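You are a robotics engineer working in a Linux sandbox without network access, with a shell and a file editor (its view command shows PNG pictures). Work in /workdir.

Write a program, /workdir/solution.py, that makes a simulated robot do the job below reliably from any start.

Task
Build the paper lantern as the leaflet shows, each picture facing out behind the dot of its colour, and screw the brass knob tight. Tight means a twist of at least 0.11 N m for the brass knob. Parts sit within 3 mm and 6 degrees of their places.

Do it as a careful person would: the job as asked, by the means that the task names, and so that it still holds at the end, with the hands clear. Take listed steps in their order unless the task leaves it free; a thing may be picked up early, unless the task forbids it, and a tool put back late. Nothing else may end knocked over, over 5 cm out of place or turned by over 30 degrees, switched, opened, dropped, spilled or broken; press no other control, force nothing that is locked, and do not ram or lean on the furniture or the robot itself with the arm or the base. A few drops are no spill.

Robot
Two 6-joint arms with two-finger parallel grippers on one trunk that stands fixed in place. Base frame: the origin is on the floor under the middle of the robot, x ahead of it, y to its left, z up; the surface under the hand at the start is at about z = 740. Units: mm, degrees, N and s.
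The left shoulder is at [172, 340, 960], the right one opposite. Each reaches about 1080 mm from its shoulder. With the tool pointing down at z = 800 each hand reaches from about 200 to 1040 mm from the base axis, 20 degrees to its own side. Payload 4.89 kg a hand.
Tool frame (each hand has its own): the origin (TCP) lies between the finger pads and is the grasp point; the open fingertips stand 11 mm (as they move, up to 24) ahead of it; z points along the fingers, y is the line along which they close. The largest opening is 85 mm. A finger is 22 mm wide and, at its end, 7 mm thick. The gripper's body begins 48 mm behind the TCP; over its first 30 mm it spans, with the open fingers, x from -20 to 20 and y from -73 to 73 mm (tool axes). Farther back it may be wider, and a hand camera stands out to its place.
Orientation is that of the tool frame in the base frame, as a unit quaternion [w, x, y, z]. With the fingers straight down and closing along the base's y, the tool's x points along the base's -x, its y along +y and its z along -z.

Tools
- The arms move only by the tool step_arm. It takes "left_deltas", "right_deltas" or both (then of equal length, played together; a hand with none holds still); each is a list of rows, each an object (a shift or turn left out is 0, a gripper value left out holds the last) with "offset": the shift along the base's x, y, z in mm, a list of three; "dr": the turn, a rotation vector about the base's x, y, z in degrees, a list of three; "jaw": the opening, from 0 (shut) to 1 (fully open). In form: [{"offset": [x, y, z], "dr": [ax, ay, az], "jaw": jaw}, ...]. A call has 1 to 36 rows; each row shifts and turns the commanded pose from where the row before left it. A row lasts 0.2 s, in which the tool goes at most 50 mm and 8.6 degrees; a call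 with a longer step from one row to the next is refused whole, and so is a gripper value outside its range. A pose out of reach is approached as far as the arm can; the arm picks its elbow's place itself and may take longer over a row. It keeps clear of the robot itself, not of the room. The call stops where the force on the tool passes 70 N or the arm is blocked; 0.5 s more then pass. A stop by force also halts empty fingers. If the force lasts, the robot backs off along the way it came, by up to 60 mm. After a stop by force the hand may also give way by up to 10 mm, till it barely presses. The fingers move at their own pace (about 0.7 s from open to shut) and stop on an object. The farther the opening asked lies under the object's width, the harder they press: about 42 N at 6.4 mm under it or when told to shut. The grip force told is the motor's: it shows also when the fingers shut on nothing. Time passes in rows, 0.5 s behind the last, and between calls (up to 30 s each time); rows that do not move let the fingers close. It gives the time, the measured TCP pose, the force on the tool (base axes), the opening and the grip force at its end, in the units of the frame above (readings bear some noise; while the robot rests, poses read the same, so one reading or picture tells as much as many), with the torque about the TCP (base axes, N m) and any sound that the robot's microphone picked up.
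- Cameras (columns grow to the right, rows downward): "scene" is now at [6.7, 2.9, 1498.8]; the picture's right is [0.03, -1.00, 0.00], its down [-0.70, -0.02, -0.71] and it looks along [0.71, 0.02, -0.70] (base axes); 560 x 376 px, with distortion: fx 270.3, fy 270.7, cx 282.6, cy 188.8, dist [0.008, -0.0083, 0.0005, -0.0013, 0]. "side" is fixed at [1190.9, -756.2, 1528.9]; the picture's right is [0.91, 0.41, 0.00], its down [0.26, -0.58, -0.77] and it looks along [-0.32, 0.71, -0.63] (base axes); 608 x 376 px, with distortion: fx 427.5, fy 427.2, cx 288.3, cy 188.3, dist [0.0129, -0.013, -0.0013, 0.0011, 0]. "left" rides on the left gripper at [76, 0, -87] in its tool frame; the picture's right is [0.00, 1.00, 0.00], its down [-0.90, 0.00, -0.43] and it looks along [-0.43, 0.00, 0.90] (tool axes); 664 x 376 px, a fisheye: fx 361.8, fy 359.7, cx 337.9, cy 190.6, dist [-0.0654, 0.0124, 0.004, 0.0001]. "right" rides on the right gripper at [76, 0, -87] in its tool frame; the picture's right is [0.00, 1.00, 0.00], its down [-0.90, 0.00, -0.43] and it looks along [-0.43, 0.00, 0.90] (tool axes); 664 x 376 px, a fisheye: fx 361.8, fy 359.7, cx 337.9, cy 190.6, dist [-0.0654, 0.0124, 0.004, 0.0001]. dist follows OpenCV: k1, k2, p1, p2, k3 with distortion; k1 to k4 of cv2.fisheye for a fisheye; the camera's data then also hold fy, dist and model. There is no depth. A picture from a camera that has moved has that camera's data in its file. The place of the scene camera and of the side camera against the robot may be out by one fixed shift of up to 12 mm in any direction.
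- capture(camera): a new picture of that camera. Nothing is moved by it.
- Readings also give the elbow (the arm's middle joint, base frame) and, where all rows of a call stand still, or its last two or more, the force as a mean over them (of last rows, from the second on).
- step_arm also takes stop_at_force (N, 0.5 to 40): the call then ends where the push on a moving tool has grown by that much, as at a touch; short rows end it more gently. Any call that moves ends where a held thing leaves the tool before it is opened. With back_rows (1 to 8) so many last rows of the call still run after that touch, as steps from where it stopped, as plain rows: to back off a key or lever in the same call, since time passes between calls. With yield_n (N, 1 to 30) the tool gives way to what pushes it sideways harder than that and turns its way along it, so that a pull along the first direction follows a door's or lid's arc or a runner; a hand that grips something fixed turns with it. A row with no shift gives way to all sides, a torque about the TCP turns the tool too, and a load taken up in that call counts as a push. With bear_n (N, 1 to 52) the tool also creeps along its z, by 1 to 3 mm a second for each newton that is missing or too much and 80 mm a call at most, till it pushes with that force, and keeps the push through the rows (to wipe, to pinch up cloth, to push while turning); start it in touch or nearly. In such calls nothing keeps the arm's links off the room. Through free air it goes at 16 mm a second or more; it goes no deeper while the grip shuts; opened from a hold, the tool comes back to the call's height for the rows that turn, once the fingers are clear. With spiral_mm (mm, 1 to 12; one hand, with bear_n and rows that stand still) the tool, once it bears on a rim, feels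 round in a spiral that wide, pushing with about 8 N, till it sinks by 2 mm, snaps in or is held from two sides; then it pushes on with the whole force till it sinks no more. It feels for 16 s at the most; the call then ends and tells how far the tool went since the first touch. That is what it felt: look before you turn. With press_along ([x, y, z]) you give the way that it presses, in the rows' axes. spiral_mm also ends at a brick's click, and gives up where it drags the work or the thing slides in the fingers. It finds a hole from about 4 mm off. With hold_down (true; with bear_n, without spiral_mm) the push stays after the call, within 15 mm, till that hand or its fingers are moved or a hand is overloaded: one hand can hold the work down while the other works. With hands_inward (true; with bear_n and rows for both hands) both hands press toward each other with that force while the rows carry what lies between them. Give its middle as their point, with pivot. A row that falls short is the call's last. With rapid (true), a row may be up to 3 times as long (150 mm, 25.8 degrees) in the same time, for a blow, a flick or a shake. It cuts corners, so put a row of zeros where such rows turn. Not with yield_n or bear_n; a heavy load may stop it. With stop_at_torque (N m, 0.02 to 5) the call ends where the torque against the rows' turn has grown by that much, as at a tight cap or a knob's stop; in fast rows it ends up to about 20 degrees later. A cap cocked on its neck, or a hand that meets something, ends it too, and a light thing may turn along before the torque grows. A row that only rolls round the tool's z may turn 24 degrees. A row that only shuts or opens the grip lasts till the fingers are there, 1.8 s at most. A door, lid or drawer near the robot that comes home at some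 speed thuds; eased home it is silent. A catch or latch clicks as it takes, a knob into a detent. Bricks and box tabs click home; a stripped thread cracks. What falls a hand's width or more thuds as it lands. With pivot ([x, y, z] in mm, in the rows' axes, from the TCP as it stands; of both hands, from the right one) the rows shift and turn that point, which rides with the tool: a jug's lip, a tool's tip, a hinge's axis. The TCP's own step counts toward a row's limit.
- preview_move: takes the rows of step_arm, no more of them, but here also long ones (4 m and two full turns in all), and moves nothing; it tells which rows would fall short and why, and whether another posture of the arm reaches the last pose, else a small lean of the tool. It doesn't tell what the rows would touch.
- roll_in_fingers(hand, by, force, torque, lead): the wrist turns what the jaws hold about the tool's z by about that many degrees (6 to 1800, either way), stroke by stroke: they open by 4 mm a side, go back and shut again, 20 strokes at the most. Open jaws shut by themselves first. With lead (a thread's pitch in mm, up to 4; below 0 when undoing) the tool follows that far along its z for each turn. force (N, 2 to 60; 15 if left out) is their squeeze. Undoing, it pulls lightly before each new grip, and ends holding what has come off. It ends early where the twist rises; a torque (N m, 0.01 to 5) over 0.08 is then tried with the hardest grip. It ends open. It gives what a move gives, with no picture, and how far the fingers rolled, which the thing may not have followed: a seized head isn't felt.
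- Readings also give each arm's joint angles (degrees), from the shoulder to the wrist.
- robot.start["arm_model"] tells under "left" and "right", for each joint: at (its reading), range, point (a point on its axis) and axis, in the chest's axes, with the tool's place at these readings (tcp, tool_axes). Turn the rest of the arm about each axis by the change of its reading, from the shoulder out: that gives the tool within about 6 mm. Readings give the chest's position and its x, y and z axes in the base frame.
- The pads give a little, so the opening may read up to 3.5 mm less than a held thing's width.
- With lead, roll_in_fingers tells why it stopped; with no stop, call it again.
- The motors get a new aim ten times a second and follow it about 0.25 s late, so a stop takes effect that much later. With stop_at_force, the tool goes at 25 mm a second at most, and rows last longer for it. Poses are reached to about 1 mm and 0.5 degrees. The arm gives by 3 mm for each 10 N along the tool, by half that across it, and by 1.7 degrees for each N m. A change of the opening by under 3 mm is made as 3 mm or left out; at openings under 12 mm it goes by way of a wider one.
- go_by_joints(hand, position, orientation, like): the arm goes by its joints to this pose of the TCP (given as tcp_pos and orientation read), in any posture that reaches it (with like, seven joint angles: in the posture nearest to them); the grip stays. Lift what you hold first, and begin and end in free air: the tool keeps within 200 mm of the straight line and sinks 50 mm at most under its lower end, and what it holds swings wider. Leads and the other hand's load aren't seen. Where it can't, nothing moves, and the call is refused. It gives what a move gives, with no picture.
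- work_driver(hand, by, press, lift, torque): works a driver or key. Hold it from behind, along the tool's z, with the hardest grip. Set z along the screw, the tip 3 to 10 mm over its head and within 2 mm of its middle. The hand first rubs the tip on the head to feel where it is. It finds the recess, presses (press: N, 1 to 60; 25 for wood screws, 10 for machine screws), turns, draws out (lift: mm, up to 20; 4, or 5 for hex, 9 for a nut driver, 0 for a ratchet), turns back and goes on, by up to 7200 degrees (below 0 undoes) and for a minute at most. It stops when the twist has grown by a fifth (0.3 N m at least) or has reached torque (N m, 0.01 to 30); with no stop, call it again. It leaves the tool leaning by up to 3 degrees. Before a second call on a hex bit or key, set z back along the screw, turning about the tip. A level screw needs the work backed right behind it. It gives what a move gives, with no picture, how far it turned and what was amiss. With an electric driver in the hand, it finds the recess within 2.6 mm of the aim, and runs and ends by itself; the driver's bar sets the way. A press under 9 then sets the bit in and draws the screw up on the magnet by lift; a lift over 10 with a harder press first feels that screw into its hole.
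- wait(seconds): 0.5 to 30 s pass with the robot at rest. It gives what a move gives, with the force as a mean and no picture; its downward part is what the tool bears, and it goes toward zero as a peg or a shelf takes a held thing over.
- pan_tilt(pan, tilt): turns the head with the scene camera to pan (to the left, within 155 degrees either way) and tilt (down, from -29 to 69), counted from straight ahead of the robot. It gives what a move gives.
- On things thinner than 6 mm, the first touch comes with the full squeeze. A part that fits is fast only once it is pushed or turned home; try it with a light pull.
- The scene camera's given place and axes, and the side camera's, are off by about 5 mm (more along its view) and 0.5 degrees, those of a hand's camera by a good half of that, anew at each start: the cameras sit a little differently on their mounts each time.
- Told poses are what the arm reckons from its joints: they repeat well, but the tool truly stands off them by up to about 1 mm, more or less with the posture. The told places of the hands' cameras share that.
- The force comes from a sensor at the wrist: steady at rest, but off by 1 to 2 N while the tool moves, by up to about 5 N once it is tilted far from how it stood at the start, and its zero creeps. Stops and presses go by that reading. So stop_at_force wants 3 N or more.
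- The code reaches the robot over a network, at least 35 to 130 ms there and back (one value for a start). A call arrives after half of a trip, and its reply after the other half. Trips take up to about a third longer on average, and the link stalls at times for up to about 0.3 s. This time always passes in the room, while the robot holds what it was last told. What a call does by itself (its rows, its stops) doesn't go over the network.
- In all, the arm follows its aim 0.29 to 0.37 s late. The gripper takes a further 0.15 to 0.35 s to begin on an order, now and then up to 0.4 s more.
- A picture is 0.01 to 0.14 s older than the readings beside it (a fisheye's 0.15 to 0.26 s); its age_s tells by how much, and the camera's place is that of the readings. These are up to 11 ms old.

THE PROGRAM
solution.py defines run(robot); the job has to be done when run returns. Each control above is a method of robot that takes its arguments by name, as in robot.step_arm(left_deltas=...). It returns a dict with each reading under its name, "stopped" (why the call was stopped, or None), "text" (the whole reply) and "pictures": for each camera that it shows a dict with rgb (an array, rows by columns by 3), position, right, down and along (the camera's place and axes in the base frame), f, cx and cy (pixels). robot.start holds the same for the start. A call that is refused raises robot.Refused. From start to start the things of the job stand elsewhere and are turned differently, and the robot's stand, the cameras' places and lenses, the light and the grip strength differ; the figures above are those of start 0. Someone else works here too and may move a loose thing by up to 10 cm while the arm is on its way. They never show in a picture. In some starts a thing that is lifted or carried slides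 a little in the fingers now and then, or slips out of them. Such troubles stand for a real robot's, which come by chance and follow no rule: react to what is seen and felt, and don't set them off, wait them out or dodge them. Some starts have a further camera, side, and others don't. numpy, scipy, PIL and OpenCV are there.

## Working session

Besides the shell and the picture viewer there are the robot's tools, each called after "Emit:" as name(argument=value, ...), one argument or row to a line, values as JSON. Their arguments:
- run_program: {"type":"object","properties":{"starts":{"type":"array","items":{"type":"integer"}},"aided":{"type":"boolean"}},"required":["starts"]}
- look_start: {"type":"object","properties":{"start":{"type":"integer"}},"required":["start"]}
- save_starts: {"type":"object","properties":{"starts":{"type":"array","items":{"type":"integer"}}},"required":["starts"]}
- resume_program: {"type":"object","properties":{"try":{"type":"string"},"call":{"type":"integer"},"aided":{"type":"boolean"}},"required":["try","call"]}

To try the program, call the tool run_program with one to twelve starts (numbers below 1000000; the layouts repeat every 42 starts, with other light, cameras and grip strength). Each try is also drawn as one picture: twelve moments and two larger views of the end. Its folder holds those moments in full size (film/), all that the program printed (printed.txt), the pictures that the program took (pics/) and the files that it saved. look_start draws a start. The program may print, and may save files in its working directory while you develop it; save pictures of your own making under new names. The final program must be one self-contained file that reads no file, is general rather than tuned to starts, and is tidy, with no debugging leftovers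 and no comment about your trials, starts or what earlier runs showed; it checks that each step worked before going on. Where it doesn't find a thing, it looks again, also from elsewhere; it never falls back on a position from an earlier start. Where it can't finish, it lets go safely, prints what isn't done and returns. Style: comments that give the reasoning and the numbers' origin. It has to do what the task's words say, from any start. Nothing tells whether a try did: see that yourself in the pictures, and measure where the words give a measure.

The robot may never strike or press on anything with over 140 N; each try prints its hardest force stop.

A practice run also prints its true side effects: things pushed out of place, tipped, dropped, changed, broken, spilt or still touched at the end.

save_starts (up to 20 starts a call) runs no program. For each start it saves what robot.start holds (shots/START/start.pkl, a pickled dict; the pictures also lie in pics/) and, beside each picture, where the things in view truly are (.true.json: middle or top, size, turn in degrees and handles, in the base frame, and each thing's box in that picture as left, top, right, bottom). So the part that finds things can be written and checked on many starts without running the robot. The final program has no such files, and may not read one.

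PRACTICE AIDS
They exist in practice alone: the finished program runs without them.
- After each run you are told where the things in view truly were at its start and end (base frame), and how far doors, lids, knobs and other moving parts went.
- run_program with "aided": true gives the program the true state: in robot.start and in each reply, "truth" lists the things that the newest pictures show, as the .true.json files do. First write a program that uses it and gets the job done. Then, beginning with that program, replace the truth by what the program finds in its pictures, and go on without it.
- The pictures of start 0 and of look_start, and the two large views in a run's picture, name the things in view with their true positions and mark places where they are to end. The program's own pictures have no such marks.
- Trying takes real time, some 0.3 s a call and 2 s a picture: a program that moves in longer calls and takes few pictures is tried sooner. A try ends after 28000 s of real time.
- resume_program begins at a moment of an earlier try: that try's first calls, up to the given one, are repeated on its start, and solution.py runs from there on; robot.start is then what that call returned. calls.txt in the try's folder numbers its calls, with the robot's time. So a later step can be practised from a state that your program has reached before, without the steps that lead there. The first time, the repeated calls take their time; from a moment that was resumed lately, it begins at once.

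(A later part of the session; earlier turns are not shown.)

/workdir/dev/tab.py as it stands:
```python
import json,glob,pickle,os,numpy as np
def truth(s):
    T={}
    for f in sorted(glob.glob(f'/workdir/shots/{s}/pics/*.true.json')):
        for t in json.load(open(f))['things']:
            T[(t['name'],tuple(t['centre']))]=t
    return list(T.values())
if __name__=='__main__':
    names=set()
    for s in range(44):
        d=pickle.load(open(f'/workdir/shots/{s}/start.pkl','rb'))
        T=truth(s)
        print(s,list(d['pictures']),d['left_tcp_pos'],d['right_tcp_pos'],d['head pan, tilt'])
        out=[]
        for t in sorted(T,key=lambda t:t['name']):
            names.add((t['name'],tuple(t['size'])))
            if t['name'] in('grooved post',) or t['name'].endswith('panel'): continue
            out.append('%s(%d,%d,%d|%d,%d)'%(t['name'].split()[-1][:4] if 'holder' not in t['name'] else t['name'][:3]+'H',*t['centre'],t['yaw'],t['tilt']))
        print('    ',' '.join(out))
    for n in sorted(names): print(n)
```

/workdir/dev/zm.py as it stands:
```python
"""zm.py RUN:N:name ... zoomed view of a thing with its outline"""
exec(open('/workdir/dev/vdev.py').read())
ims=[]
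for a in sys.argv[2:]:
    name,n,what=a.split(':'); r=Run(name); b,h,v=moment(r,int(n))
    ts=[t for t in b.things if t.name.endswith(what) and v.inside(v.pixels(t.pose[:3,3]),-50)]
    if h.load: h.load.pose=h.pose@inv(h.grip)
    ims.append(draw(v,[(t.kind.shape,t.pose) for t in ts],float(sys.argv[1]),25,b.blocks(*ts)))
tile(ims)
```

```bash
cd /workdir; grep -v 'tip err' runs/024_start254/log.txt | cut -c1-200 | sed -n '/CHECKPOINT 291/,$p' | head -130
```

```text
CHECKPOINT 291
== choose knob [595.2 -20.4 754.9]  left lean -78 cost 5.7 SEAT 0.2s
#292 t=625  left_deltas=17 rows -> [581.8, -13.0, 834.9] F[-0.1, 0.0, -0.2] T[0.03, -0.05, -0.05] gap 42.9/0.0  
#293 capture left
   confirm knob (0.0 0.3 0.0|-0.4 -0.0 0.1) sup 0.86 T[brass d[0.2 0.6 0.2] yaw 116.0/151 tilt 103/103.0]
#294 t=627  left_deltas=3 rows -> [581.9, -12.9, 832.9] F[-0.6, -0.4, 0.0] T[0.08, -0.1, -0.02] gap 42.9/0.0  
#295 t=630  left_deltas=14 rows stop_at_force=6.0 -> [581.9, -12.6, 773.1] F[-0.5, 0.0, -0.2] T[0.03, -0.11, -0.03] gap 42.9/0.2  
#296 capture left
   confirm knob (0.1 0.3 0.5|0.7 0.0 -0.2) sup 0.84 T[brass d[-0.3  1.   0.2] yaw 116.0/152 tilt 103/103.0]
#297 t=632  left_deltas=3 rows -> [580.6, -12.6, 770.3] F[-0.5, -0.7, -0.5] T[0.1, -0.11, 0.0] gap 42.9/0.1  
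#298 t=634  left_deltas=1 rows -> [580.6, -12.5, 770.3] F[-0.5, -0.6, -0.3] T[0.1, -0.12, 0.0] gap 24.4/40.0  
#299 t=638  left_deltas=15 rows stop_at_force=20 -> [580.8, -12.5, 835.9] F[-0.3, 0.0, -1.3] T[0.03, -0.09, -0.06] gap 24.4/40.4  
#300 t=644  left_deltas=29 rows -> [708.6, 65.8, 966.0] F[2.4, -0.2, -1.4] T[-0.15, 0.14, -0.3] gap 24.4/40.2  
#301 capture left
   lantern (0.0 0.0 0.0|0.0 0.0 0.0) sup 0.00
   grip knob (-0.3 0.4 -1.0|0.0 0.8 -0.0) sup 0.70 0.80 T[brass d[ 0.6  0.5 -0.3] yaw 69.0/60 tilt 0/0.9]
   follow lid True moved (0.6 0.5 -0.1|0.1 -0.0 -0.0) off (0.8 1.4 0.1|0.0 -0.1 0.2) sup 0.79 0.78 T[lantern d[0.7 0.5 0.1] yaw 90.0/0 tilt 0/0.1]
#302 t=648  left_deltas=10 rows stop_at_force=4.0 -> [709.2, 67.0, 924.5] F[2.3, -0.1, -1.5] T[-0.15, 0.13, -0.26] gap 24.4/40.3  
#303 t=649  left_deltas=3 rows stop_at_force=4.0 -> [710.2, 66.7, 923.1] F[1.8, -0.3, -1.2] T[-0.1, 0.1, -0.23] gap 24.4/40.3  
#304 t=652  left_deltas=11 rows stop_at_force=4.0 -> [708.9, 66.9, 916.5] F[2.2, 0.2, 0.3] T[-0.24, 0.24, -0.24] gap 24.4/40.3 stopped in row 10 (left hand): TOUCH 
#305 t=653  left_deltas=1 rows -> [708.9, 66.9, 916.5] F[2.1, 0.2, -0.7] T[-0.16, 0.14, -0.24] gap 42.9/0.1  
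#306 t=655  left_deltas=7 rows -> [709.1, 67.1, 965.6] F[2.1, 0.2, -0.9] T[-0.2, 0.16, -0.24] gap 42.9/0.0  
#307 capture left
   lantern (0.0 0.0 0.0|0.0 0.0 0.0) sup 0.00
   follow lid True moved (-0.4 -0.0 0.1|0.2 0.0 0.0) off (0.4 1.4 0.2|0.2 -0.1 0.2) sup 0.90 0.90 T[lantern d[0.3 0.4 0.2] yaw 90.0/0 tilt 0/0.2]
   follow knob True moved (1.7 0.6 0.0|-0.1 0.0 0.0) off (1.7 0.6 0.0|-0.1 0.0 0.0) sup 0.76 0.76 T[brass d[ 0.2  0.8 -0.5] yaw 70.0/60 tilt 0/0.1]
#308 t=656  left_deltas=1 rows -> [709.1, 67.1, 965.5] F[2.1, 0.5, -0.7] T[-0.19, 0.14, -0.23] gap 42.9/0.1  
CHECKPOINT 308
#309 t=665  left_deltas=25 rows -> [699.7, 49.4, 973.6] F[-0.4, 0.2, 0.2] T[-0.04, -0.04, 0.02] gap 42.9/0.1  
#310 capture left
   lantern (-0.3 0.2 0.1|-0.0 0.0 -0.0) sup 0.95
   follow knob True moved (-1.1 -0.1 0.1|0.0 -0.1 0.0) off (0.6 0.5 0.1|-0.1 -0.0 0.0) sup 0.77 0.77 T[brass d[-0.2 -0.2 -0.4] yaw 70.0/60 tilt 0/0.1]
#311 t=668  left_deltas=11 rows stop_at_force=4.0 -> [700.0, 50.4, 924.2] F[-0.5, 0.2, 0.6] T[-0.04, -0.06, 0.02] gap 42.9/0.0  
#312 t=670  left_deltas=1 rows -> [700.2, 50.4, 924.4] F[0.1, 0.4, 0.7] T[-0.05, -0.02, 0.02] gap 24.7/39.8  
#313 t=678  left_deltas=36 rows stop_at_torque=0.08 -> [699.8, 50.1, 923.8] F[0.6, 0.0, 0.4] T[-0.03, 0.1, 0.03] gap 24.7/39.4  
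#314 t=680  left_deltas=1 rows -> [699.6, 50.1, 923.9] F[0.2, 0.2, 0.1] T[-0.04, 0.04, 0.02] gap 42.9/0.0  
#315 t=684  left_deltas=15 rows rapid=True -> [699.4, 49.4, 924.7] F[-0.1, 0.4, 0.5] T[-0.07, 0.01, 0.01] gap 42.9/0.1  
#316 t=686  left_deltas=1 rows -> [699.5, 49.5, 924.7] F[0.3, 0.4, 0.6] T[-0.05, 0.03, 0.01] gap 24.7/39.8  
#317 t=695  left_deltas=36 rows stop_at_torque=0.08 -> [700.0, 49.9, 924.0] F[-0.4, 0.5, 0.3] T[-0.08, -0.05, 0.02] gap 24.7/40.3  
#318 t=696  left_deltas=1 rows -> [700.0, 49.9, 924.1] F[-0.4, 0.5, 0.4] T[-0.07, -0.04, 0.01] gap 43.2/0.0  
#319 t=700  left_deltas=15 rows rapid=True -> [700.1, 49.9, 924.1] F[0.0, 0.2, 0.4] T[-0.04, 0.02, 0.01] gap 43.2/0.1  
#320 t=702  left_deltas=1 rows -> [700.0, 49.9, 924.2] F[-0.1, -0.2, 0.4] T[0.0, 0.02, 0.01] gap 24.7/39.8  
#321 t=710  left_deltas=36 rows stop_at_torque=0.08 -> [700.1, 49.5, 924.3] F[-0.5, 0.5, 0.2] T[-0.08, -0.06, 0.02] gap 24.7/39.8  
#322 t=712  left_deltas=1 rows -> [700.1, 49.5, 924.3] F[-0.3, 0.3, 0.3] T[-0.06, -0.04, 0.01] gap 43.2/0.1  
#323 t=716  left_deltas=15 rows rapid=True -> [699.9, 49.7, 924.6] F[-0.1, 0.4, 0.3] T[-0.06, -0.01, 0.01] gap 43.2/0.1  
#324 t=718  left_deltas=1 rows -> [700.1, 49.7, 924.6] F[0.0, 0.3, 0.4] T[-0.03, -0.03, 0.02] gap 24.7/40.4  
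#325 t=726  left_deltas=36 rows stop_at_torque=0.08 -> [699.7, 49.9, 924.1] F[0.6, 0.5, 0.5] T[-0.13, 0.09, 0.03] gap 24.7/39.8  
#326 t=727  left_deltas=1 rows -> [699.7, 49.9, 924.1] F[0.3, 0.7, 0.2] T[-0.11, 0.05, 0.01] gap 43.2/0.1  
#327 t=731  left_deltas=15 rows rapid=True -> [699.9, 49.9, 925.0] F[-0.1, 0.4, 0.2] T[-0.06, 0.0, 0.0] gap 43.2/0.0  
#328 t=733  left_deltas=1 rows -> [700.0, 49.9, 925.1] F[-0.1, 0.4, 0.4] T[-0.06, -0.03, 0.0] gap 24.7/40.6  
#329 t=742  left_deltas=36 rows stop_at_torque=0.08 -> [699.7, 49.4, 924.4] F[-0.3, 0.7, 0.5] T[-0.09, -0.05, 0.02] gap 24.7/39.9  
#330 t=743  left_deltas=1 rows -> [699.7, 49.4, 924.4] F[-0.3, 0.5, 0.1] T[-0.07, -0.04, 0.01] gap 43.2/0.1  
#331 t=747  left_deltas=15 rows rapid=True -> [699.8, 49.9, 924.4] F[-0.4, 0.2, 0.4] T[-0.04, -0.05, 0.0] gap 43.2/0.1  
#332 t=749  left_deltas=1 rows -> [699.9, 49.9, 924.5] F[-0.3, 0.3, 3.0] T[-0.03, -0.05, 0.01] gap 24.7/40.0  
#333 t=759  left_deltas=36 rows stop_at_torque=0.08 -> [700.2, 50.2, 923.9] F[-0.3, 0.2, 0.7] T[-0.06, -0.02, 0.03] gap 24.7/39.8  
#334 t=760  left_deltas=1 rows -> [700.2, 50.1, 923.9] F[-0.1, 0.4, 0.5] T[-0.07, 0.0, 0.01] gap 43.2/0.1  
#335 t=764  left_deltas=15 rows rapid=True -> [699.5, 49.7, 923.9] F[0.0, 0.5, 0.7] T[-0.09, 0.01, 0.01] gap 43.2/0.0  
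#336 t=766  left_deltas=1 rows -> [699.8, 49.7, 924.0] F[0.4, 0.5, 0.6] T[-0.07, 0.02, 0.01] gap 24.7/39.6  
#337 t=774  left_deltas=36 rows stop_at_torque=0.08 -> [699.6, 49.8, 924.0] F[0.0, 0.6, 0.6] T[-0.1, -0.01, 0.02] gap 24.7/40.3  
#338 t=775  left_deltas=1 rows -> [699.6, 49.8, 924.0] F[0.0, 0.6, 0.5] T[-0.1, 0.0, 0.01] gap 43.2/0.0  
#339 t=779  left_deltas=15 rows rapid=True -> [699.6, 49.7, 925.3] F[0.1, 0.4, 0.8] T[-0.07, 0.02, 0.0] gap 43.2/0.0  
#340 t=781  left_deltas=1 rows -> [699.7, 49.8, 925.4] F[0.2, 0.5, 0.7] T[-0.07, 0.01, 0.01] gap 24.7/40.0  
#341 t=790  left_deltas=36 rows stop_at_torque=0.08 -> [699.7, 49.3, 924.9] F[0.1, 0.5, 2.0] T[-0.07, 0.02, -0.07] gap 24.7/40.7 stopped in row 36 (left hand): the torque grew by the amount asked 
#342 t=791  left_deltas=2 rows -> [699.6, 49.4, 924.9] F[0.3, 0.5, 3.4] T[0.0, 0.14, -0.07] gap 24.7/40.6  
#343 t=792  left_deltas=2 rows -> [700.3, 50.5, 924.6] F[-0.8, -0.6, 5.1] T[0.18, 0.09, 0.05] gap 24.7/39.9  
#344 t=793  left_deltas=2 rows -> [700.1, 49.5, 925.0] F[-0.1, 0.2, 6.8] T[-0.04, 0.03, 0.12] gap 24.7/39.7  
#345 t=794  left_deltas=2 rows -> [700.4, 50.2, 924.8] F[0.2, -0.1, 8.8] T[0.04, 0.16, 0.14] gap 24.7/40.3  
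#346 t=795  left_deltas=2 rows -> [699.9, 49.9, 924.8] F[0.2, 0.3, 10.2] T[-0.03, 0.1, 0.15] gap 24.7/40.3  
#347 t=796  left_deltas=2 rows -> [700.1, 49.4, 924.5] F[-0.4, 1.2, 12.6] T[-0.08, -0.03, 0.17] gap 24.7/39.6  
#348 t=798  left_deltas=2 rows -> [699.8, 49.3, 924.5] F[0.4, 1.1, 12.6] T[-0.07, 0.09, 0.16] gap 24.7/40.2  
#349 t=799  left_deltas=2 rows -> [700.4, 50.4, 924.6] F[-0.2, 0.0, 14.3] T[-0.05, 0.0, 0.18] gap 24.7/40.3  
#350 t=801  left_deltas=1 rows -> [700.1, 50.1, 924.6] F[0.0, 0.2, 0.4] T[-0.04, 0.01, 0.0] gap 43.2/0.0  
#351 t=804  left_deltas=15 rows rapid=True -> [699.0, 49.9, 917.5] F[0.5, 0.6, 0.3] T[-0.1, 0.08, 0.01] gap 43.2/0.1  
#352 t=806  left_deltas=1 rows -> [699.0, 50.0, 917.9] F[0.6, 1.1, 1.4] T[-0.08, 0.03, -0.66] gap 29.6/40.2  
   !! screw Lost the knob does not stand on the lid
#353 t=813  left_deltas=32 rows -> [330.2, 429.6, 1129.8] F[0.2, 0.4, -0.4] T[-0.06, 0.04, 0.02] gap 26.0/40.5  
```

```bash
cd /workdir; grep -v 'tip err' runs/024_start446/log.txt | cut -c1-200 | sed -n '/CHECKPOINT 28[0-9]/,$p' | head -60; for s in 299 349 491 535 585; do echo == $s; grep -v 'tip err' runs/024_start$s/log.txt | cut -c1-200 | tail -14; done
```

```text
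CHECKPOINT 281
== choose knob [955.8 194.6 754.9]  left lean -68 cost 3.9 SEAT 0.1s
#282 t=620  left_deltas=18 rows -> [939.4, 203.4, 832.9] F[-0.4, 0.1, 2.0] T[0.07, 0.1, 0.01] gap 42.8/0.1  
#283 capture left
   confirm knob (0.4 1.2 1.7|1.5 0.0 -0.3) sup 0.85 T[brass d[-0.6  1.7  0.2] yaw 119.0/154 tilt 103/103.0]
#284 t=621  left_deltas=3 rows -> [937.1, 204.9, 830.4] F[0.1, 0.4, 2.2] T[0.05, 0.15, -0.04] gap 42.8/0.0  
#285 t=625  left_deltas=14 rows stop_at_force=6.0 -> [937.1, 204.9, 769.9] F[-0.4, 0.5, 2.5] T[0.04, 0.15, -0.03] gap 42.8/0.1  
#286 capture left
   confirm knob (0.0 0.2 0.1|1.5 -0.0 -0.4) sup 0.84 T[brass d[-0.8  1.5  0.2] yaw 119.0/155 tilt 103/103.0]
#287 t=626  left_deltas=3 rows -> [938.2, 203.8, 767.8] F[-0.8, 0.7, 2.0] T[-0.01, 0.05, -0.04] gap 42.8/0.2  
#288 t=628  left_deltas=1 rows -> [938.2, 203.9, 767.9] F[-0.8, 0.9, 1.9] T[-0.03, 0.04, -0.03] gap 24.8/38.3  
#289 t=632  left_deltas=15 rows stop_at_force=20 -> [937.6, 204.0, 833.7] F[0.3, 0.2, 1.0] T[0.04, 0.17, -0.05] gap 24.8/37.8  
#290 t=639  left_deltas=31 rows -> [841.8, 64.1, 968.2] F[-0.4, -0.3, 2.3] T[0.4, 0.16, 0.04] gap 24.8/38.8  
#291 capture left
   lantern (0.0 0.0 0.0|0.0 0.0 -0.0) sup 0.00
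   grip knob (0.1 0.6 0.3|-0.1 1.7 -0.1) sup 0.75 0.81 T[brass d[-0.9  0.4  1.9] yaw 129.0/120 tilt 0/1.6]
   follow lid True moved (-0.6 -0.2 0.1|-0.1 0.0 0.6) off (-0.7 0.2 0.6|-0.2 -0.2 0.7) sup 0.76 0.76 T[lantern d[-0.7  0.2 -0.4] yaw 90.0/1 tilt 0/0.2]
#292 t=642  left_deltas=10 rows stop_at_force=4.0 -> [841.8, 63.5, 925.8] F[-1.0, -1.0, 1.9] T[0.39, 0.1, 0.16] gap 24.8/38.6  
#293 t=643  left_deltas=3 rows stop_at_force=4.0 -> [841.8, 64.5, 924.4] F[-1.2, -1.2, 1.1] T[0.32, 0.04, 0.21] gap 24.8/38.0  
#294 t=646  left_deltas=11 rows stop_at_force=4.0 -> [841.8, 64.5, 920.5] F[-0.8, -1.0, 3.4] T[0.39, 0.12, 0.11] gap 24.4/38.4 stopped in row 8 (left hand): TOUCH 
#295 t=647  left_deltas=3 rows -> [842.2, 64.5, 929.4] F[-0.7, -1.1, 0.3] T[0.27, 0.04, 0.1] gap 24.4/38.1  
#296 capture left
   lantern (0.0 0.0 0.0|0.0 0.0 -0.0) sup 0.00
   grip knob (0.6 0.1 0.5|-0.1 0.1 -0.1) sup 0.76 0.81 T[brass d[-0.7  1.3  3.1] yaw 130.0/120 tilt 1/0.4]
   follow lid False moved (0.0 0.0 0.0|0.0 0.0 0.0) off (-0.7 0.2 0.6|-0.2 -0.2 0.7) sup 0.50 0.46 T[lantern d[-0.7 -0.8 -8.4] yaw 90.0/1 tilt 1/0.2]
#297 t=648  left_deltas=2 rows stop_at_force=4.0 -> [841.9, 63.0, 925.4] F[-0.9, -0.5, 1.3] T[0.34, 0.1, 0.11] gap 24.4/37.2  
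#298 t=650  left_deltas=3 rows stop_at_force=4.0 -> [842.2, 63.2, 923.9] F[-1.5, 0.0, 1.6] T[0.36, 0.1, 0.15] gap 24.4/37.7  
#299 t=652  left_deltas=11 rows stop_at_force=4.0 -> [842.1, 63.5, 920.3] F[-1.2, 0.0, 4.0] T[0.39, 0.12, 0.12] gap 24.4/38.4 stopped in row 7 (left hand): TOUCH 
#300 t=653  left_deltas=3 rows -> [842.2, 63.4, 928.6] F[-1.4, -0.8, 1.2] T[0.36, 0.07, 0.16] gap 24.4/37.8  
#301 t=654  left_deltas=2 rows stop_at_force=4.0 -> [843.2, 63.3, 925.5] F[-1.9, -0.9, 1.7] T[0.39, 0.06, 0.22] gap 24.4/37.9  
#302 t=656  left_deltas=3 rows stop_at_force=4.0 -> [842.3, 64.4, 923.8] F[-1.3, -0.5, 1.4] T[0.36, 0.08, 0.14] gap 24.4/37.9  
#303 t=658  left_deltas=11 rows stop_at_force=4.0 -> [842.6, 64.1, 920.6] F[-1.3, -0.9, 3.2] T[0.36, 0.08, 0.12] gap 24.4/38.1 stopped in row 8 (left hand): TOUCH 
#304 t=659  left_deltas=3 rows -> [842.6, 64.0, 928.3] F[-2.0, -1.1, 1.5] T[0.42, 0.05, 0.26] gap 24.4/37.7  
#305 t=660  left_deltas=2 rows stop_at_force=4.0 -> [841.7, 62.9, 925.8] F[-1.3, -0.7, 1.5] T[0.37, 0.09, 0.15] gap 24.4/38.1  
#306 t=662  left_deltas=4 rows stop_at_force=4.0 -> [841.1, 63.1, 923.6] F[-1.0, -0.8, 1.5] T[0.4, 0.1, 0.13] gap 24.4/38.2  
#307 t=664  left_deltas=10 rows stop_at_force=4.0 -> [841.5, 63.2, 920.5] F[-1.6, -1.0, 3.4] T[0.44, 0.08, 0.24] gap 24.4/37.8 stopped in row 7 (left hand): TOUCH 
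#308 t=665  left_deltas=3 rows -> [841.3, 63.1, 928.3] F[-0.9, -0.8, 1.0] T[0.35, 0.06, 0.1] gap 24.4/37.8  
#309 t=666  left_deltas=2 rows stop_at_force=4.0 -> [842.4, 62.4, 926.2] F[-1.5, -1.4, 1.5] T[0.42, 0.07, 0.23] gap 24.4/38.0  
#310 t=668  left_deltas=4 rows stop_at_force=4.0 -> [842.4, 62.1, 923.4] F[-1.8, -0.5, 1.7] T[0.4, 0.06, 0.2] gap 24.4/37.9  
#311 t=670  left_deltas=10 rows stop_at_force=4.0 -> [842.7, 63.2, 920.4] F[-0.6, -1.6, 3.6] T[0.5, 0.18, 0.11] gap 24.4/37.9 stopped in row 6 (left hand): TOUCH 
#312 t=671  left_deltas=3 rows -> [842.4, 63.2, 928.2] F[-1.1, -1.1, 1.5] T[0.41, 0.08, 0.16] gap 24.4/38.5  
#313 t=672  left_deltas=2 rows stop_at_force=4.0 -> [842.6, 64.0, 925.9] F[-0.8, -0.4, 1.4] T[0.36, 0.1, 0.09] gap 24.4/38.3  
#314 t=674  left_deltas=4 rows stop_at_force=4.0 -> [841.4, 64.0, 924.4] F[-0.6, -0.2, 1.7] T[0.36, 0.14, 0.05] gap 24.4/38.3  
#315 t=676  left_deltas=11 rows stop_at_force=4.0 -> [841.6, 64.2, 920.3] F[-1.2, -1.6, 3.0] T[0.38, 0.06, 0.24] gap 24.4/38.1 stopped in row 7 (left hand): TOUCH 
#316 t=677  left_deltas=3 rows -> [841.7, 63.8, 928.2] F[-0.6, -1.2, 1.1] T[0.37, 0.09, 0.11] gap 24.4/37.9  
#317 capture left
   lantern (0.0 0.0 0.0|0.0 0.0 -0.0) sup 0.00
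   grip knob (-0.1 -0.1 0.4|0.1 0.2 0.0) sup 0.81 0.79 T[brass d[-1.   0.7  3.3] yaw 130.0/121 tilt 0/0.4]
   follow lid False moved (0.0 0.0 0.0|0.0 0.0 0.0) off (-0.7 0.2 0.6|-0.2 -0.2 0.7) sup 0.48 0.46 T[lantern d[-0.7  0.2 -7.4] yaw 91.0/1 tilt 0/0.2]
#318 t=678  left_deltas=2 rows stop_at_force=4.0 -> [842.6, 63.8, 925.5] F[-1.5, -1.0, 1.5] T[0.4, 0.07, 0.21] gap 24.4/37.9  
#319 t=680  left_deltas=4 rows stop_at_force=4.0 -> [844.0, 62.8, 923.5] F[-1.2, -0.9, 1.3] T[0.38, 0.1, 0.15] gap 24.4/38.3  
#320 t=682  left_deltas=11 rows stop_at_force=4.0 -> [842.5, 62.9, 920.5] F[-1.0, -1.1, 3.2] T[0.4, 0.1, 0.15] gap 24.4/38.1 stopped in row 7 (left hand): TOUCH 
#321 t=684  left_deltas=3 rows -> [843.0, 62.8, 928.3] F[-0.8, -0.7, 1.2] T[0.36, 0.08, 0.1] gap 24.4/38.1  
#322 t=685  left_deltas=2 rows stop_at_force=4.0 -> [842.7, 64.3, 925.1] F[-1.0, -1.1, 2.0] T[0.4, 0.08, 0.13] gap 24.4/38.0  
#323 t=686  left_deltas=3 rows stop_at_force=4.0 -> [841.8, 64.3, 923.8] F[-1.1, -0.9, 1.0] T[0.34, 0.06, 0.15] gap 24.4/38.5  
#324 t=688  left_deltas=11 rows stop_at_force=4.0 -> [842.0, 64.5, 920.6] F[-1.0, -0.4, 3.6] T[0.36, 0.1, 0.09] gap 24.4/38.0 stopped in row 7 (left hand): TOUCH 
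#325 t=689  left_deltas=3 rows -> [842.3, 64.5, 927.8] F[-0.8, -1.4, 1.3] T[0.4, 0.1, 0.13] gap 24.4/38.1  
#326 t=690  left_deltas=2 rows stop_at_force=4.0 -> [841.5, 62.3, 925.3] F[-0.8, -1.4, 1.8] T[0.45, 0.12, 0.16] gap 24.4/37.3  
#327 t=692  left_deltas=3 rows stop_at_force=4.0 -> [841.5, 62.4, 924.2] F[-0.6, -1.0, 2.0] T[0.47, 0.16, 0.11] gap 24.4/38.2  
#328 t=694  left_deltas=11 rows stop_at_force=4.0 -> [841.6, 62.5, 920.4] F[-1.2, -0.9, 3.4] T[0.36, 0.04, 0.17] gap 24.4/38.2 stopped in row 7 (left hand): TOUCH 
== 299
#334 t=765  left_deltas=2 rows -> [799.6, 50.7, 923.8] F[-0.1, -0.5, 0.0] T[-0.03, 0.1, 0.17] gap 24.8/43.5  
#335 t=767  left_deltas=1 rows -> [799.7, 50.7, 923.8] F[0.3, 0.0, 0.2] T[0.0, 0.03, 0.01] gap 42.3/0.1  
#336 t=770  left_deltas=15 rows rapid=True -> [799.5, 50.7, 923.7] F[0.5, 0.0, -0.6] T[0.0, 0.07, -0.01] gap 42.3/0.1  
#337 t=772  left_deltas=1 rows -> [799.4, 50.7, 923.6] F[0.5, 0.1, -0.7] T[-0.01, 0.07, -0.01] gap 24.8/43.4  
#338 t=773  left_deltas=36 rows stop_at_torque=0.08 -> [799.4, 50.7, 923.9] F[1.4, -0.4, -0.3] T[0.04, 0.19, -0.19] gap 24.8/44.1 stopped in row 3 (left hand): the torque grew by the amount asked 
#339 t=774  left_deltas=2 rows -> [799.4, 50.7, 923.9] F[0.6, 0.3, -0.1] T[-0.03, 0.09, -0.18] gap 24.8/43.6  
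#340 t=776  left_deltas=2 rows -> [799.4, 50.7, 923.6] F[0.2, -0.3, 1.7] T[0.03, 0.04, 0.01] gap 24.8/43.3  
#341 t=777  left_deltas=2 rows -> [800.6, 50.9, 923.6] F[-0.2, 0.4, 0.5] T[-0.01, 0.03, 0.0] gap 24.8/44.7  
#342 t=778  left_deltas=2 rows -> [799.6, 49.9, 923.9] F[1.0, 0.4, 0.0] T[0.0, 0.11, 0.09] gap 24.8/43.2  
#343 t=779  left_deltas=2 rows -> [799.5, 50.6, 923.8] F[0.7, -0.5, 2.1] T[-0.03, 0.05, 0.2] gap 24.8/43.5  
#344 t=780  left_deltas=2 rows -> [799.5, 50.8, 923.8] F[0.5, 0.0, 2.7] T[-0.03, 0.07, 0.43] gap 24.8/43.6  
#345 t=782  left_deltas=1 rows -> [799.6, 50.9, 922.8] F[0.6, -0.1, 0.0] T[0.0, 0.06, 0.03] gap 42.8/0.0  
#346 t=784  left_deltas=8 rows -> [799.3, 51.2, 982.8] F[0.2, 0.1, -0.4] T[-0.01, 0.02, 0.02] gap 42.8/0.2  
#347 t=790  left_deltas=25 rows -> [329.8, 429.1, 1130.3] F[0.1, -0.2, -0.1] T[0.06, 0.04, -0.02] gap 42.8/0.0  
== 349
#396 t=951  right_deltas=1 rows -> [848.2, 1.4, 925.2] F[-0.1, -0.2, 0.7] T[0.02, -0.01, 0.02] gap 42.9/0.0  
#397 t=955  right_deltas=19 rows -> [851.3, -2.1, 924.1] F[0.7, -0.2, 0.6] T[0.03, 0.1, 0.01] gap 42.9/0.0  
#398 t=958  right_deltas=1 rows -> [851.2, -2.1, 924.2] F[0.3, -0.1, 1.3] T[-0.01, 0.1, 0.01] gap 24.7/30.3  
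#399 t=958  right_deltas=16 rows stop_at_torque=0.08 -> [851.3, -2.1, 924.3] F[0.6, 0.1, 1.2] T[-0.07, 0.09, -0.02] gap 24.7/29.5 stopped in row 3 (right hand): the torque grew by the amount asked 
#400 t=960  right_deltas=2 rows -> [851.4, -1.9, 924.6] F[0.8, 0.2, 1.1] T[-0.08, 0.16, -0.14] gap 24.7/29.9  
#401 t=962  right_deltas=2 rows -> [850.1, -2.4, 925.8] F[0.6, 0.1, -0.1] T[-0.03, 0.1, 0.0] gap 24.7/29.9  
#402 t=963  right_deltas=2 rows -> [851.2, -2.3, 925.1] F[0.3, 0.2, -0.5] T[-0.04, 0.06, 0.02] gap 24.7/29.8  
#403 t=964  right_deltas=2 rows -> [850.3, -2.3, 925.1] F[0.5, 0.6, -0.9] T[-0.08, 0.08, 0.01] gap 24.7/29.3  
#404 t=965  right_deltas=2 rows -> [850.7, -2.3, 925.1] F[0.8, 0.0, 0.0] T[-0.01, 0.09, 0.19] gap 24.7/30.1  
#405 t=966  right_deltas=2 rows -> [850.5, -2.3, 925.0] F[0.9, 0.3, 1.0] T[-0.06, 0.11, 0.19] gap 24.7/29.6  
#406 t=967  right_deltas=2 rows -> [850.4, -2.3, 924.9] F[0.5, 0.1, 0.5] T[-0.01, 0.08, 0.21] gap 24.7/29.7  
#407 t=969  right_deltas=1 rows -> [850.4, -2.3, 924.9] F[0.4, 0.4, 0.3] T[-0.06, 0.08, 0.04] gap 42.9/0.1  
#408 t=972  right_deltas=8 rows -> [850.3, -2.1, 984.7] F[0.4, 0.1, 0.2] T[-0.03, 0.07, 0.0] gap 42.9/0.1  
#409 t=978  right_deltas=29 rows -> [331.3, -429.1, 1130.1] F[0.2, 0.0, 0.9] T[0.01, 0.03, 0.0] gap 42.9/0.1  
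== 491
#350 t=834  right_deltas=1 rows -> [850.7, -50.9, 923.7] F[-0.3, 0.0, 0.1] T[-0.01, -0.04, -0.01] gap 42.7/0.0  
#351 t=838  right_deltas=15 rows rapid=True -> [850.6, -49.8, 923.1] F[-0.2, 0.4, 0.7] T[-0.06, 0.0, -0.02] gap 42.7/0.1  
#352 t=840  right_deltas=1 rows -> [850.5, -50.0, 923.2] F[-0.2, 0.1, 0.5] T[-0.06, 0.02, -0.02] gap 24.5/31.3  
#353 t=841  right_deltas=36 rows stop_at_torque=0.08 -> [850.4, -49.9, 923.3] F[-0.1, 0.2, 0.5] T[-0.02, 0.01, -0.03] gap 24.5/30.8 stopped in row 2 (right hand): the torque grew by the amount asked 
#354 t=842  right_deltas=2 rows -> [850.5, -49.8, 923.3] F[0.0, 0.1, 0.6] T[-0.03, 0.02, -0.02] gap 24.5/31.9  
#355 t=843  right_deltas=2 rows -> [850.4, -51.0, 923.4] F[0.1, 0.0, 0.8] T[-0.04, 0.02, 0.03] gap 24.5/31.0  
#356 t=844  right_deltas=2 rows -> [850.4, -50.0, 923.5] F[0.1, -0.4, 1.0] T[-0.07, 0.07, 0.04] gap 24.5/31.1  
#357 t=846  right_deltas=2 rows -> [851.1, -50.2, 923.5] F[-0.3, 0.2, 0.7] T[-0.1, 0.09, 0.12] gap 24.5/31.2  
#358 t=847  right_deltas=2 rows -> [851.0, -50.3, 923.4] F[-0.3, 0.2, 2.4] T[-0.04, 0.02, 0.19] gap 24.5/31.1  
#359 t=848  right_deltas=2 rows -> [850.8, -50.4, 923.3] F[0.1, -0.1, 3.0] T[-0.02, 0.05, 0.19] gap 24.5/31.1  
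#360 t=849  right_deltas=2 rows -> [850.6, -50.4, 923.3] F[0.5, 0.2, 2.6] T[-0.01, 0.07, 0.35] gap 24.5/31.7  
#361 t=850  right_deltas=1 rows -> [850.5, -50.4, 923.0] F[0.3, -0.2, 0.2] T[0.04, 0.05, 0.01] gap 42.7/0.0  
#362 t=852  right_deltas=8 rows -> [849.5, -50.1, 982.9] F[-0.1, 0.5, 0.2] T[-0.06, 0.0, -0.04] gap 42.7/0.1  
#363 t=859  right_deltas=27 rows -> [331.2, -430.2, 1129.5] F[0.6, 0.1, 0.4] T[-0.01, 0.08, -0.04] gap 42.7/0.0  
== 535
#397 t=978  right_deltas=19 rows -> [851.0, -3.1, 923.0] F[-0.3, -1.1, 0.0] T[0.14, -0.03, -0.03] gap 42.9/0.0  
#398 t=980  right_deltas=1 rows -> [850.9, -3.1, 923.0] F[-0.4, -1.0, 0.2] T[0.14, -0.03, -0.02] gap 24.9/40.9  
#399 t=981  right_deltas=16 rows stop_at_torque=0.08 -> [850.2, -3.7, 923.3] F[-0.5, -0.4, 0.3] T[0.11, -0.05, -0.07] gap 24.9/40.6 stopped in row 3 (right hand): the torque grew by the amount asked 
#400 t=982  right_deltas=2 rows -> [851.0, -3.5, 923.8] F[-0.7, -0.2, -0.6] T[-0.01, 0.07, -0.13] gap 24.9/41.1  
#401 t=983  right_deltas=2 rows -> [850.3, -3.5, 924.8] F[-1.0, 0.0, -0.7] T[0.0, -0.12, -0.04] gap 24.9/41.1  
#402 t=984  right_deltas=2 rows -> [850.1, -3.4, 924.4] F[-0.7, -0.3, -1.3] T[0.05, -0.1, -0.01] gap 24.9/41.1  
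#403 t=986  right_deltas=2 rows -> [850.4, -3.3, 924.9] F[-0.5, -0.6, -0.8] T[0.08, -0.06, 0.0] gap 24.9/40.5  
#404 t=987  right_deltas=2 rows -> [850.3, -3.3, 924.7] F[-0.6, -0.5, 0.2] T[0.04, -0.09, 0.17] gap 24.9/40.6  
#405 t=988  right_deltas=2 rows -> [850.3, -3.9, 924.5] F[-0.8, 0.2, 0.2] T[0.04, -0.1, 0.17] gap 24.9/40.8  
#406 t=989  right_deltas=2 rows -> [850.2, -3.8, 924.4] F[-0.6, 0.0, 0.0] T[0.01, -0.09, 0.16] gap 24.9/41.2  
#407 t=990  right_deltas=2 rows -> [849.3, -3.2, 924.3] F[-0.7, -0.8, 0.1] T[0.06, -0.15, 0.4] gap 24.9/41.1  
#408 t=992  right_deltas=1 rows -> [849.4, -3.3, 924.1] F[-1.1, -0.2, 0.2] T[0.01, -0.15, -0.04] gap 42.9/0.0  
#409 t=994  right_deltas=8 rows -> [849.6, -3.3, 984.1] F[-0.5, -0.1, 0.5] T[0.0, -0.05, -0.02] gap 42.9/0.0  
#410 t=1001  right_deltas=29 rows -> [330.9, -430.4, 1129.4] F[-0.8, -0.4, 0.8] T[0.05, -0.12, -0.01] gap 42.9/0.1  
== 585
#343 t=821  right_deltas=2 rows -> [799.9, -99.3, 924.0] F[-0.1, 0.2, 0.2] T[-0.06, 0.01, 0.16] gap 25.0/37.9  
#344 t=822  right_deltas=1 rows -> [799.9, -99.4, 924.0] F[0.1, -0.1, 0.2] T[-0.02, -0.02, 0.02] gap 43.2/0.1  
#345 t=826  right_deltas=15 rows rapid=True -> [800.1, -99.4, 924.5] F[0.1, -0.1, 0.3] T[-0.03, 0.0, 0.01] gap 43.2/0.0  
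#346 t=828  right_deltas=1 rows -> [800.1, -99.5, 924.5] F[0.1, -0.1, 0.5] T[-0.05, 0.01, 0.01] gap 25.0/38.1  
#347 t=829  right_deltas=36 rows stop_at_torque=0.08 -> [800.0, -99.6, 924.7] F[0.0, 0.2, 1.4] T[-0.13, 0.0, -0.17] gap 25.0/38.0 stopped in row 3 (right hand): the torque grew by the amount asked 
#348 t=830  right_deltas=2 rows -> [800.0, -99.7, 924.7] F[0.0, 0.6, 2.5] T[-0.12, -0.01, -0.19] gap 25.0/37.4  
#349 t=831  right_deltas=2 rows -> [800.3, -99.6, 924.5] F[-0.4, 0.2, 4.0] T[-0.12, -0.11, -0.04] gap 25.0/38.1  
#350 t=832  right_deltas=2 rows -> [799.6, -99.5, 924.6] F[0.5, 0.0, 6.7] T[-0.09, 0.05, 0.15] gap 25.0/37.9  
#351 t=834  right_deltas=2 rows -> [799.8, -99.3, 924.5] F[-0.2, -0.3, 8.8] T[-0.04, 0.0, 0.19] gap 25.0/37.8  
#352 t=835  right_deltas=2 rows -> [800.6, -98.9, 924.3] F[-0.4, 0.0, 9.6] T[-0.11, -0.01, 0.19] gap 25.0/37.9  
#353 t=836  right_deltas=2 rows -> [800.2, -99.5, 924.1] F[0.2, 0.3, 10.7] T[-0.09, 0.01, 0.17] gap 25.0/37.5  
#354 t=838  right_deltas=1 rows -> [800.2, -99.5, 924.1] F[-0.1, 0.2, 0.5] T[-0.06, -0.04, 0.03] gap 42.9/0.0  
#355 t=840  right_deltas=8 rows -> [798.8, -100.2, 978.2] F[0.0, 0.3, -0.1] T[-0.06, -0.03, 0.01] gap 42.9/0.0  
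#356 t=846  right_deltas=23 rows -> [330.5, -429.6, 1130.3] F[0.3, 0.2, 0.5] T[-0.06, 0.06, 0.03] gap 42.9/0.1  
```

```bash
cd /workdir; grep -h 'candle' runs/024_start*/log.txt | cut -c1-170 | head -50; python3 - <<'E'
import sys; sys.path.insert(0,'/workdir/dev')
from tab import truth
for t in truth(3): print({k:v for k,v in t.items() if k in('name','size','tilt','foot_top_z')})
E
grep -v 'tip err' runs/024_start254/log.txt | cut -c1-200 | grep -B8 -A3 'left the'
```

```text
   find candle [674.  296.5 740. ] 0 score 0.51 0.4s
== choose candle [674.  296.5 740. ]  left lean 0 cost 0.8 SEAT 0.5s
   confirm candle (0.1 0.0 0.0|0.0 0.0 0.0) sup 0.94 T[battery d[1.1 0.5 0. ] yaw 101.0/0 tilt 0/0.0]
   confirm candle (0.3 0.4 0.0|0.0 0.0 0.0) sup 0.82 T[battery d[1.4 0.9 0. ] yaw 101.0/0 tilt 0/0.0]
   grip candle (-1.1 0.4 -0.7|0.1 1.4 0.0) sup 0.48 0.94 T[battery d[ 1.2 -0.6 -0.9] yaw 81.0/-20 tilt 1/1.5]
   follow candle True moved (0.6 0.1 0.4|-0.1 0.0 0.1) off (0.6 0.1 0.4|-0.1 0.0 0.1) sup 0.62 0.61 T[battery d[ 1.6 -0.1 -1.1] yaw 81.0/-20 tilt 1/0.1]
   find candle [616.4 196.  740. ] 0 score 0.58 0.5s
== choose candle [616.4 196.  740. ]  right lean 0 cost 0.9 SEAT 0.8s
   confirm candle (-0.3 0.1 0.0|0.0 0.0 0.0) sup 0.92 T[battery d[0.1 1.2 0. ] yaw 103.0/0 tilt 0/0.0]
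   confirm candle (0.2 0.1 0.0|0.0 0.0 0.0) sup 0.84 T[battery d[0.3 1.3 0. ] yaw 103.0/0 tilt 0/0.0]
   grip candle (-0.7 0.4 -0.4|-0.1 0.5 -0.0) sup 0.89 0.88 T[battery d[0.6 0.7 0.1] yaw 83.0/-20 tilt 0/0.8]
   follow candle True moved (0.5 0.7 0.3|-0.0 -0.1 -0.1) off (0.5 0.7 0.3|-0.0 -0.1 -0.1) sup 0.75 0.74 T[battery d[ 0.5  1.1 -0.2] yaw 83.0/-20 tilt 1/0.1]
   find candle [670.5 164.7 740. ] 0 score 0.57 0.4s
== choose candle [670.5 164.7 740. ]  right lean 5 cost 0.9 SEAT 0.8s
   confirm candle (0.4 -0.5 0.0|0.0 0.0 0.0) sup 0.93 T[battery d[0.9 0.2 0. ] yaw -68.0/0 tilt 0/0.0]
   confirm candle (-0.4 0.2 0.0|0.0 0.0 0.0) sup 0.84 T[battery d[0.5 0.4 0. ] yaw -68.0/0 tilt 0/0.0]
   grip candle (0.0 -0.3 -0.0|-0.4 -0.1 0.0) sup 0.91 0.91 T[battery d[0.4 0.4 0.1] yaw -87.0/-20 tilt 1/0.8]
   follow candle True moved (0.8 0.5 0.5|-0.0 0.0 0.0) off (0.8 0.5 0.5|-0.0 0.0 0.0) sup 0.78 0.78 T[battery d[ 1.4  0.3 -0. ] yaw -88.0/-20 tilt 0/0.0]
   find candle [1049.2  153.2  740. ] 0 score 0.23 0.5s
== choose candle [1049.2  153.2  740. ]  left lean 50 cost 9.9 SEAT 3.1s
   confirm candle (-4.7 0.6 0.0|0.0 0.0 0.0) sup 0.62 T[battery d[ 0.5 -1.2  0. ] yaw 101.0/0 tilt 0/0.0]
   confirm candle (-0.8 1.3 0.0|0.0 0.0 0.0) sup 0.65 T[battery d[-0.4  0.1  0. ] yaw 101.0/0 tilt 0/0.0]
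   grip candle (0.6 -1.0 -0.8|-0.8 -0.4 -0.1) sup 0.53 0.68 T[battery d[ 0.2 -0.5 -0. ] yaw 61.0/-40 tilt 0/0.5]
   follow candle False moved (-0.0 0.0 0.0|0.0 0.0 0.0) off (-0.0 0.0 0.0|0.0 0.0 0.0) sup 0.45 0.46 T[battery d[ 0.6 -0.3 -0.5] yaw 61.0/-40 tilt 1/0.0]
   find candle [ 705.6 -181.3  740. ] 0 score 0.00 0.2s
   find candle [840.6  40.7 740. ] 0 score 0.00 0.2s
   find candle [870.6 -46.3 740. ] 0 score 0.00 0.2s
   find candle [849.6 -49.3 740. ] 0 score 0.00 0.2s
   find candle [ 399.6 -206.6  740. ] 0 score 0.10 3.0s
   find candle [ 397.4 -198.7  740. ] 0 score 0.09 3.2s
   !! install Trouble the candle is nowhere to be seen
   find candle [717.3 183.6 740. ] 0 score 0.43 0.4s
== choose candle [717.3 183.6 740. ]  left lean 0 cost 0.8 SEAT 0.6s
   confirm candle (-0.4 0.3 0.0|0.0 0.0 0.0) sup 0.92 T[battery d[-0.1  0.9  0. ] yaw -57.0/0 tilt 0/0.0]
   confirm candle (0.4 -0.1 0.0|0.0 0.0 0.0) sup 0.77 T[battery d[0.3 0.9 0. ] yaw -57.0/0 tilt 0/0.0]
   grip candle (-0.9 0.6 0.2|-0.0 0.4 -0.0) sup 0.64 0.94 T[battery d[ 0.5 -0.1 -0.1] yaw -79.0/-20 tilt 0/0.5]
   follow candle True moved (1.0 0.1 0.5|-0.0 0.1 -0.0) off (1.0 0.1 0.5|-0.0 0.1 -0.0) sup 0.77 0.72 T[battery d[ 1.1 -0.3 -0. ] yaw -80.0/-20 tilt 0/0.1]
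   find candle [749.6 243.  740. ] 0 score 0.57 0.5s
== choose candle [749.6 243.  740. ]  left lean 10 cost 1.0 SEAT 0.4s
   confirm candle (-0.2 0.4 0.0|0.0 0.0 0.0) sup 0.94 T[battery d[0.4 0.5 0. ] yaw 82.0/0 tilt 0/0.0]
   confirm candle (0.9 -0.0 0.0|0.0 0.0 0.0) sup 0.89 T[battery d[1.2 0.4 0. ] yaw 82.0/0 tilt 0/0.0]
   grip candle (-0.8 0.3 1.2|0.1 0.5 0.0) sup 0.82 0.91 T[battery d[ 0.8 -0.8  1.2] yaw 62.0/-20 tilt 0/0.5]
   follow candle True moved (1.0 -0.0 0.5|-0.0 0.0 0.2) off (1.0 -0.0 0.5|-0.0 0.0 0.2) sup 0.78 0.72 T[battery d[ 1.1 -1.1  0. ] yaw 62.0/-20 tilt 1/0.1]
   find candle [ 781.1 -145.4  740. ] 0 score 0.55 0.5s
== choose candle [ 781.1 -145.4  740. ]  right lean 5 cost 1.2 SEAT 0.8s
   confirm candle (-0.4 -0.2 0.0|0.0 0.0 0.0) sup 0.95 T[battery d[-0.4 -1.6  0. ] yaw 100.0/0 tilt 0/0.0]
   confirm candle (-0.1 0.5 0.0|0.0 0.0 0.0) sup 0.92 T[battery d[-0.4 -1.   0. ] yaw 100.0/0 tilt 0/0.0]
   grip candle (-0.3 -0.5 -0.1|-0.6 -0.0 -0.0) sup 0.91 0.91 T[battery d[ 0.5 -0.8  0.7] yaw 20.0/-80 tilt 0/0.5]
   follow candle True moved (-0.1 0.7 0.5|-0.1 0.0 -0.2) off (-0.1 0.7 0.5|-0.1 0.0 -0.2) sup 0.77 0.78 T[battery d[ 0.6 -0.8 -0. ] yaw 20.0/-80 tilt 0/0.1]
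   find candle [631.9 244.5 740. ] 0 score 0.55 0.4s
{'name': 'battery candle', 'size': [38.0, 38.0, 50.0], 'tilt': 0, 'foot_top_z': [740.0, 790.0]}
{'name': 'frosted glass chimney', 'size': [55.0, 55.0, 66.0], 'tilt': 0, 'foot_top_z': [740.0, 806.0]}
{'name': 'grooved post', 'size': [18.0, 18.0, 130.0], 'tilt': 0, 'foot_top_z': [747.0, 877.0]}
{'name': 'grooved post', 'size': [18.0, 18.0, 130.0], 'tilt': 0, 'foot_top_z': [747.0, 877.0]}
{'name': 'grooved post', 'size': [18.0, 18.0, 130.0], 'tilt': 0, 'foot_top_z': [747.0, 877.0]}
{'name': 'grooved post', 'size': [18.0, 18.0, 130.0], 'tilt': 0, 'foot_top_z': [747.0, 877.0]}
{'name': 'yellow ginkgo panel', 'size': [85.0, 4.0, 108.0], 'tilt': 0, 'foot_top_z': [746.0, 854.0]}
{'name': 'red maple panel', 'size': [85.0, 4.0, 108.0], 'tilt': 0, 'foot_top_z': [746.0, 854.0]}
{'name': 'green bamboo panel', 'size': [85.0, 4.0, 108.0], 'tilt': 0, 'foot_top_z': [746.0, 854.0]}
{'name': 'purple violet panel', 'size': [85.0, 4.0, 108.0], 'tilt': 0, 'foot_top_z': [746.0, 854.0]}
{'name': 'top frame', 'size': [120.0, 120.0, 11.0], 'tilt': 0, 'foot_top_z': [740.0, 751.0]}
{'name': 'lantern lid', 'size': [84.0, 84.0, 35.0], 'tilt': 0, 'foot_top_z': [740.0, 775.0]}
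{'name': 'brass knob', 'size': [25.0, 25.0, 33.0], 'tilt': 103, 'foot_top_z': [733.0, 769.0]}
{'name': 'panel holder', 'size': [216.0, 48.0, 28.0], 'tilt': 0, 'foot_top_z': [740.0, 768.0]}
{'name': 'leaflet', 'size': [420.0, 193.0, 265.0], 'tilt': 0, 'foot_top_z': [740.0, 1005.0]}
{'name': 'panel holder', 'size': [216.0, 48.0, 28.0], 'tilt': 0, 'foot_top_z': [740.0, 768.0]}
   confirm lid (-0.3 0.2 0.0|0.0 0.0 -0.0) sup 0.90 T[lantern d[-0.3  0.1  0.5] yaw 108.0/18 tilt 0/0.0]
#262 t=559  right_deltas=3 rows -> [383.0, 337.2, 839.4] F[-0.4, -0.1, -0.1] T[0.01, -0.06, 0.0] gap 46.0/0.1  
#263 t=562  right_deltas=13 rows stop_at_force=6.0 -> [383.2, 337.8, 781.4] F[-0.8, -0.4, 0.2] T[0.04, -0.12, 0.02] gap 46.0/0.1  
#264 capture right
   confirm lid (-0.0 -0.0 0.0|0.0 0.0 -0.0) sup 0.90 T[lantern d[-0.3  0.1  0.5] yaw 108.0/18 tilt 0/0.0]
#265 t=564  right_deltas=3 rows -> [383.5, 336.6, 778.6] F[-0.9, -0.3, 0.2] T[0.03, -0.13, 0.01] gap 46.0/0.0  
#266 t=566  right_deltas=1 rows -> [383.6, 336.6, 779.0] F[0.0, 0.0, 0.5] T[-0.02, 0.0, 0.01] gap 26.0/40.2  
#267 t=570  right_deltas=14 rows stop_at_force=20 -> [383.5, 338.0, 840.8] F[0.0, 0.4, -0.1] T[-0.06, 0.0, 0.0] gap 26.0/40.0  
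#268 t=572  right_deltas=18 rows -> [633.1, 131.0, 951.7] F[-0.1, -0.1, -0.5] T[0.0, -0.02, 0.01] gap 16.4/0.0 stopped in row 12 (right hand): the held thing left the tool heard:thud
#269 t=574  right_deltas=6 rows -> [632.9, 131.2, 998.3] F[-0.2, -0.5, 0.1] T[0.06, -0.02, -0.01] gap 18.5/0.0  
#270 t=578  right_deltas=10 rows -> [557.5, 243.7, 933.0] F[-0.1, 0.7, -0.1] T[-0.1, -0.01, 0.02] gap 85.3/0.1  
#271 capture right
```

```bash
cd /workdir; for s in 254 299 397; do grep -B1 -E '(confirm|grip|follow) candle' runs/024_start$s/log.txt | grep capture | tr '\n' ' '; grep -B2 -E '(grip|follow) candle' runs/024_start$s/log.txt | grep capture | tr '\n' ' '; echo; done; python3 dev/zm.py 3 024_start397:62:candle 024_start397:65:candle 024_start397:70:candle 024_start397:77:candle
```

```text
#56 capture left #59 capture left #64 capture left #70 capture left 
#55 capture right #58 capture right #63 capture right #70 capture right 
#62 capture left #65 capture left #70 capture left #77 capture left 
```

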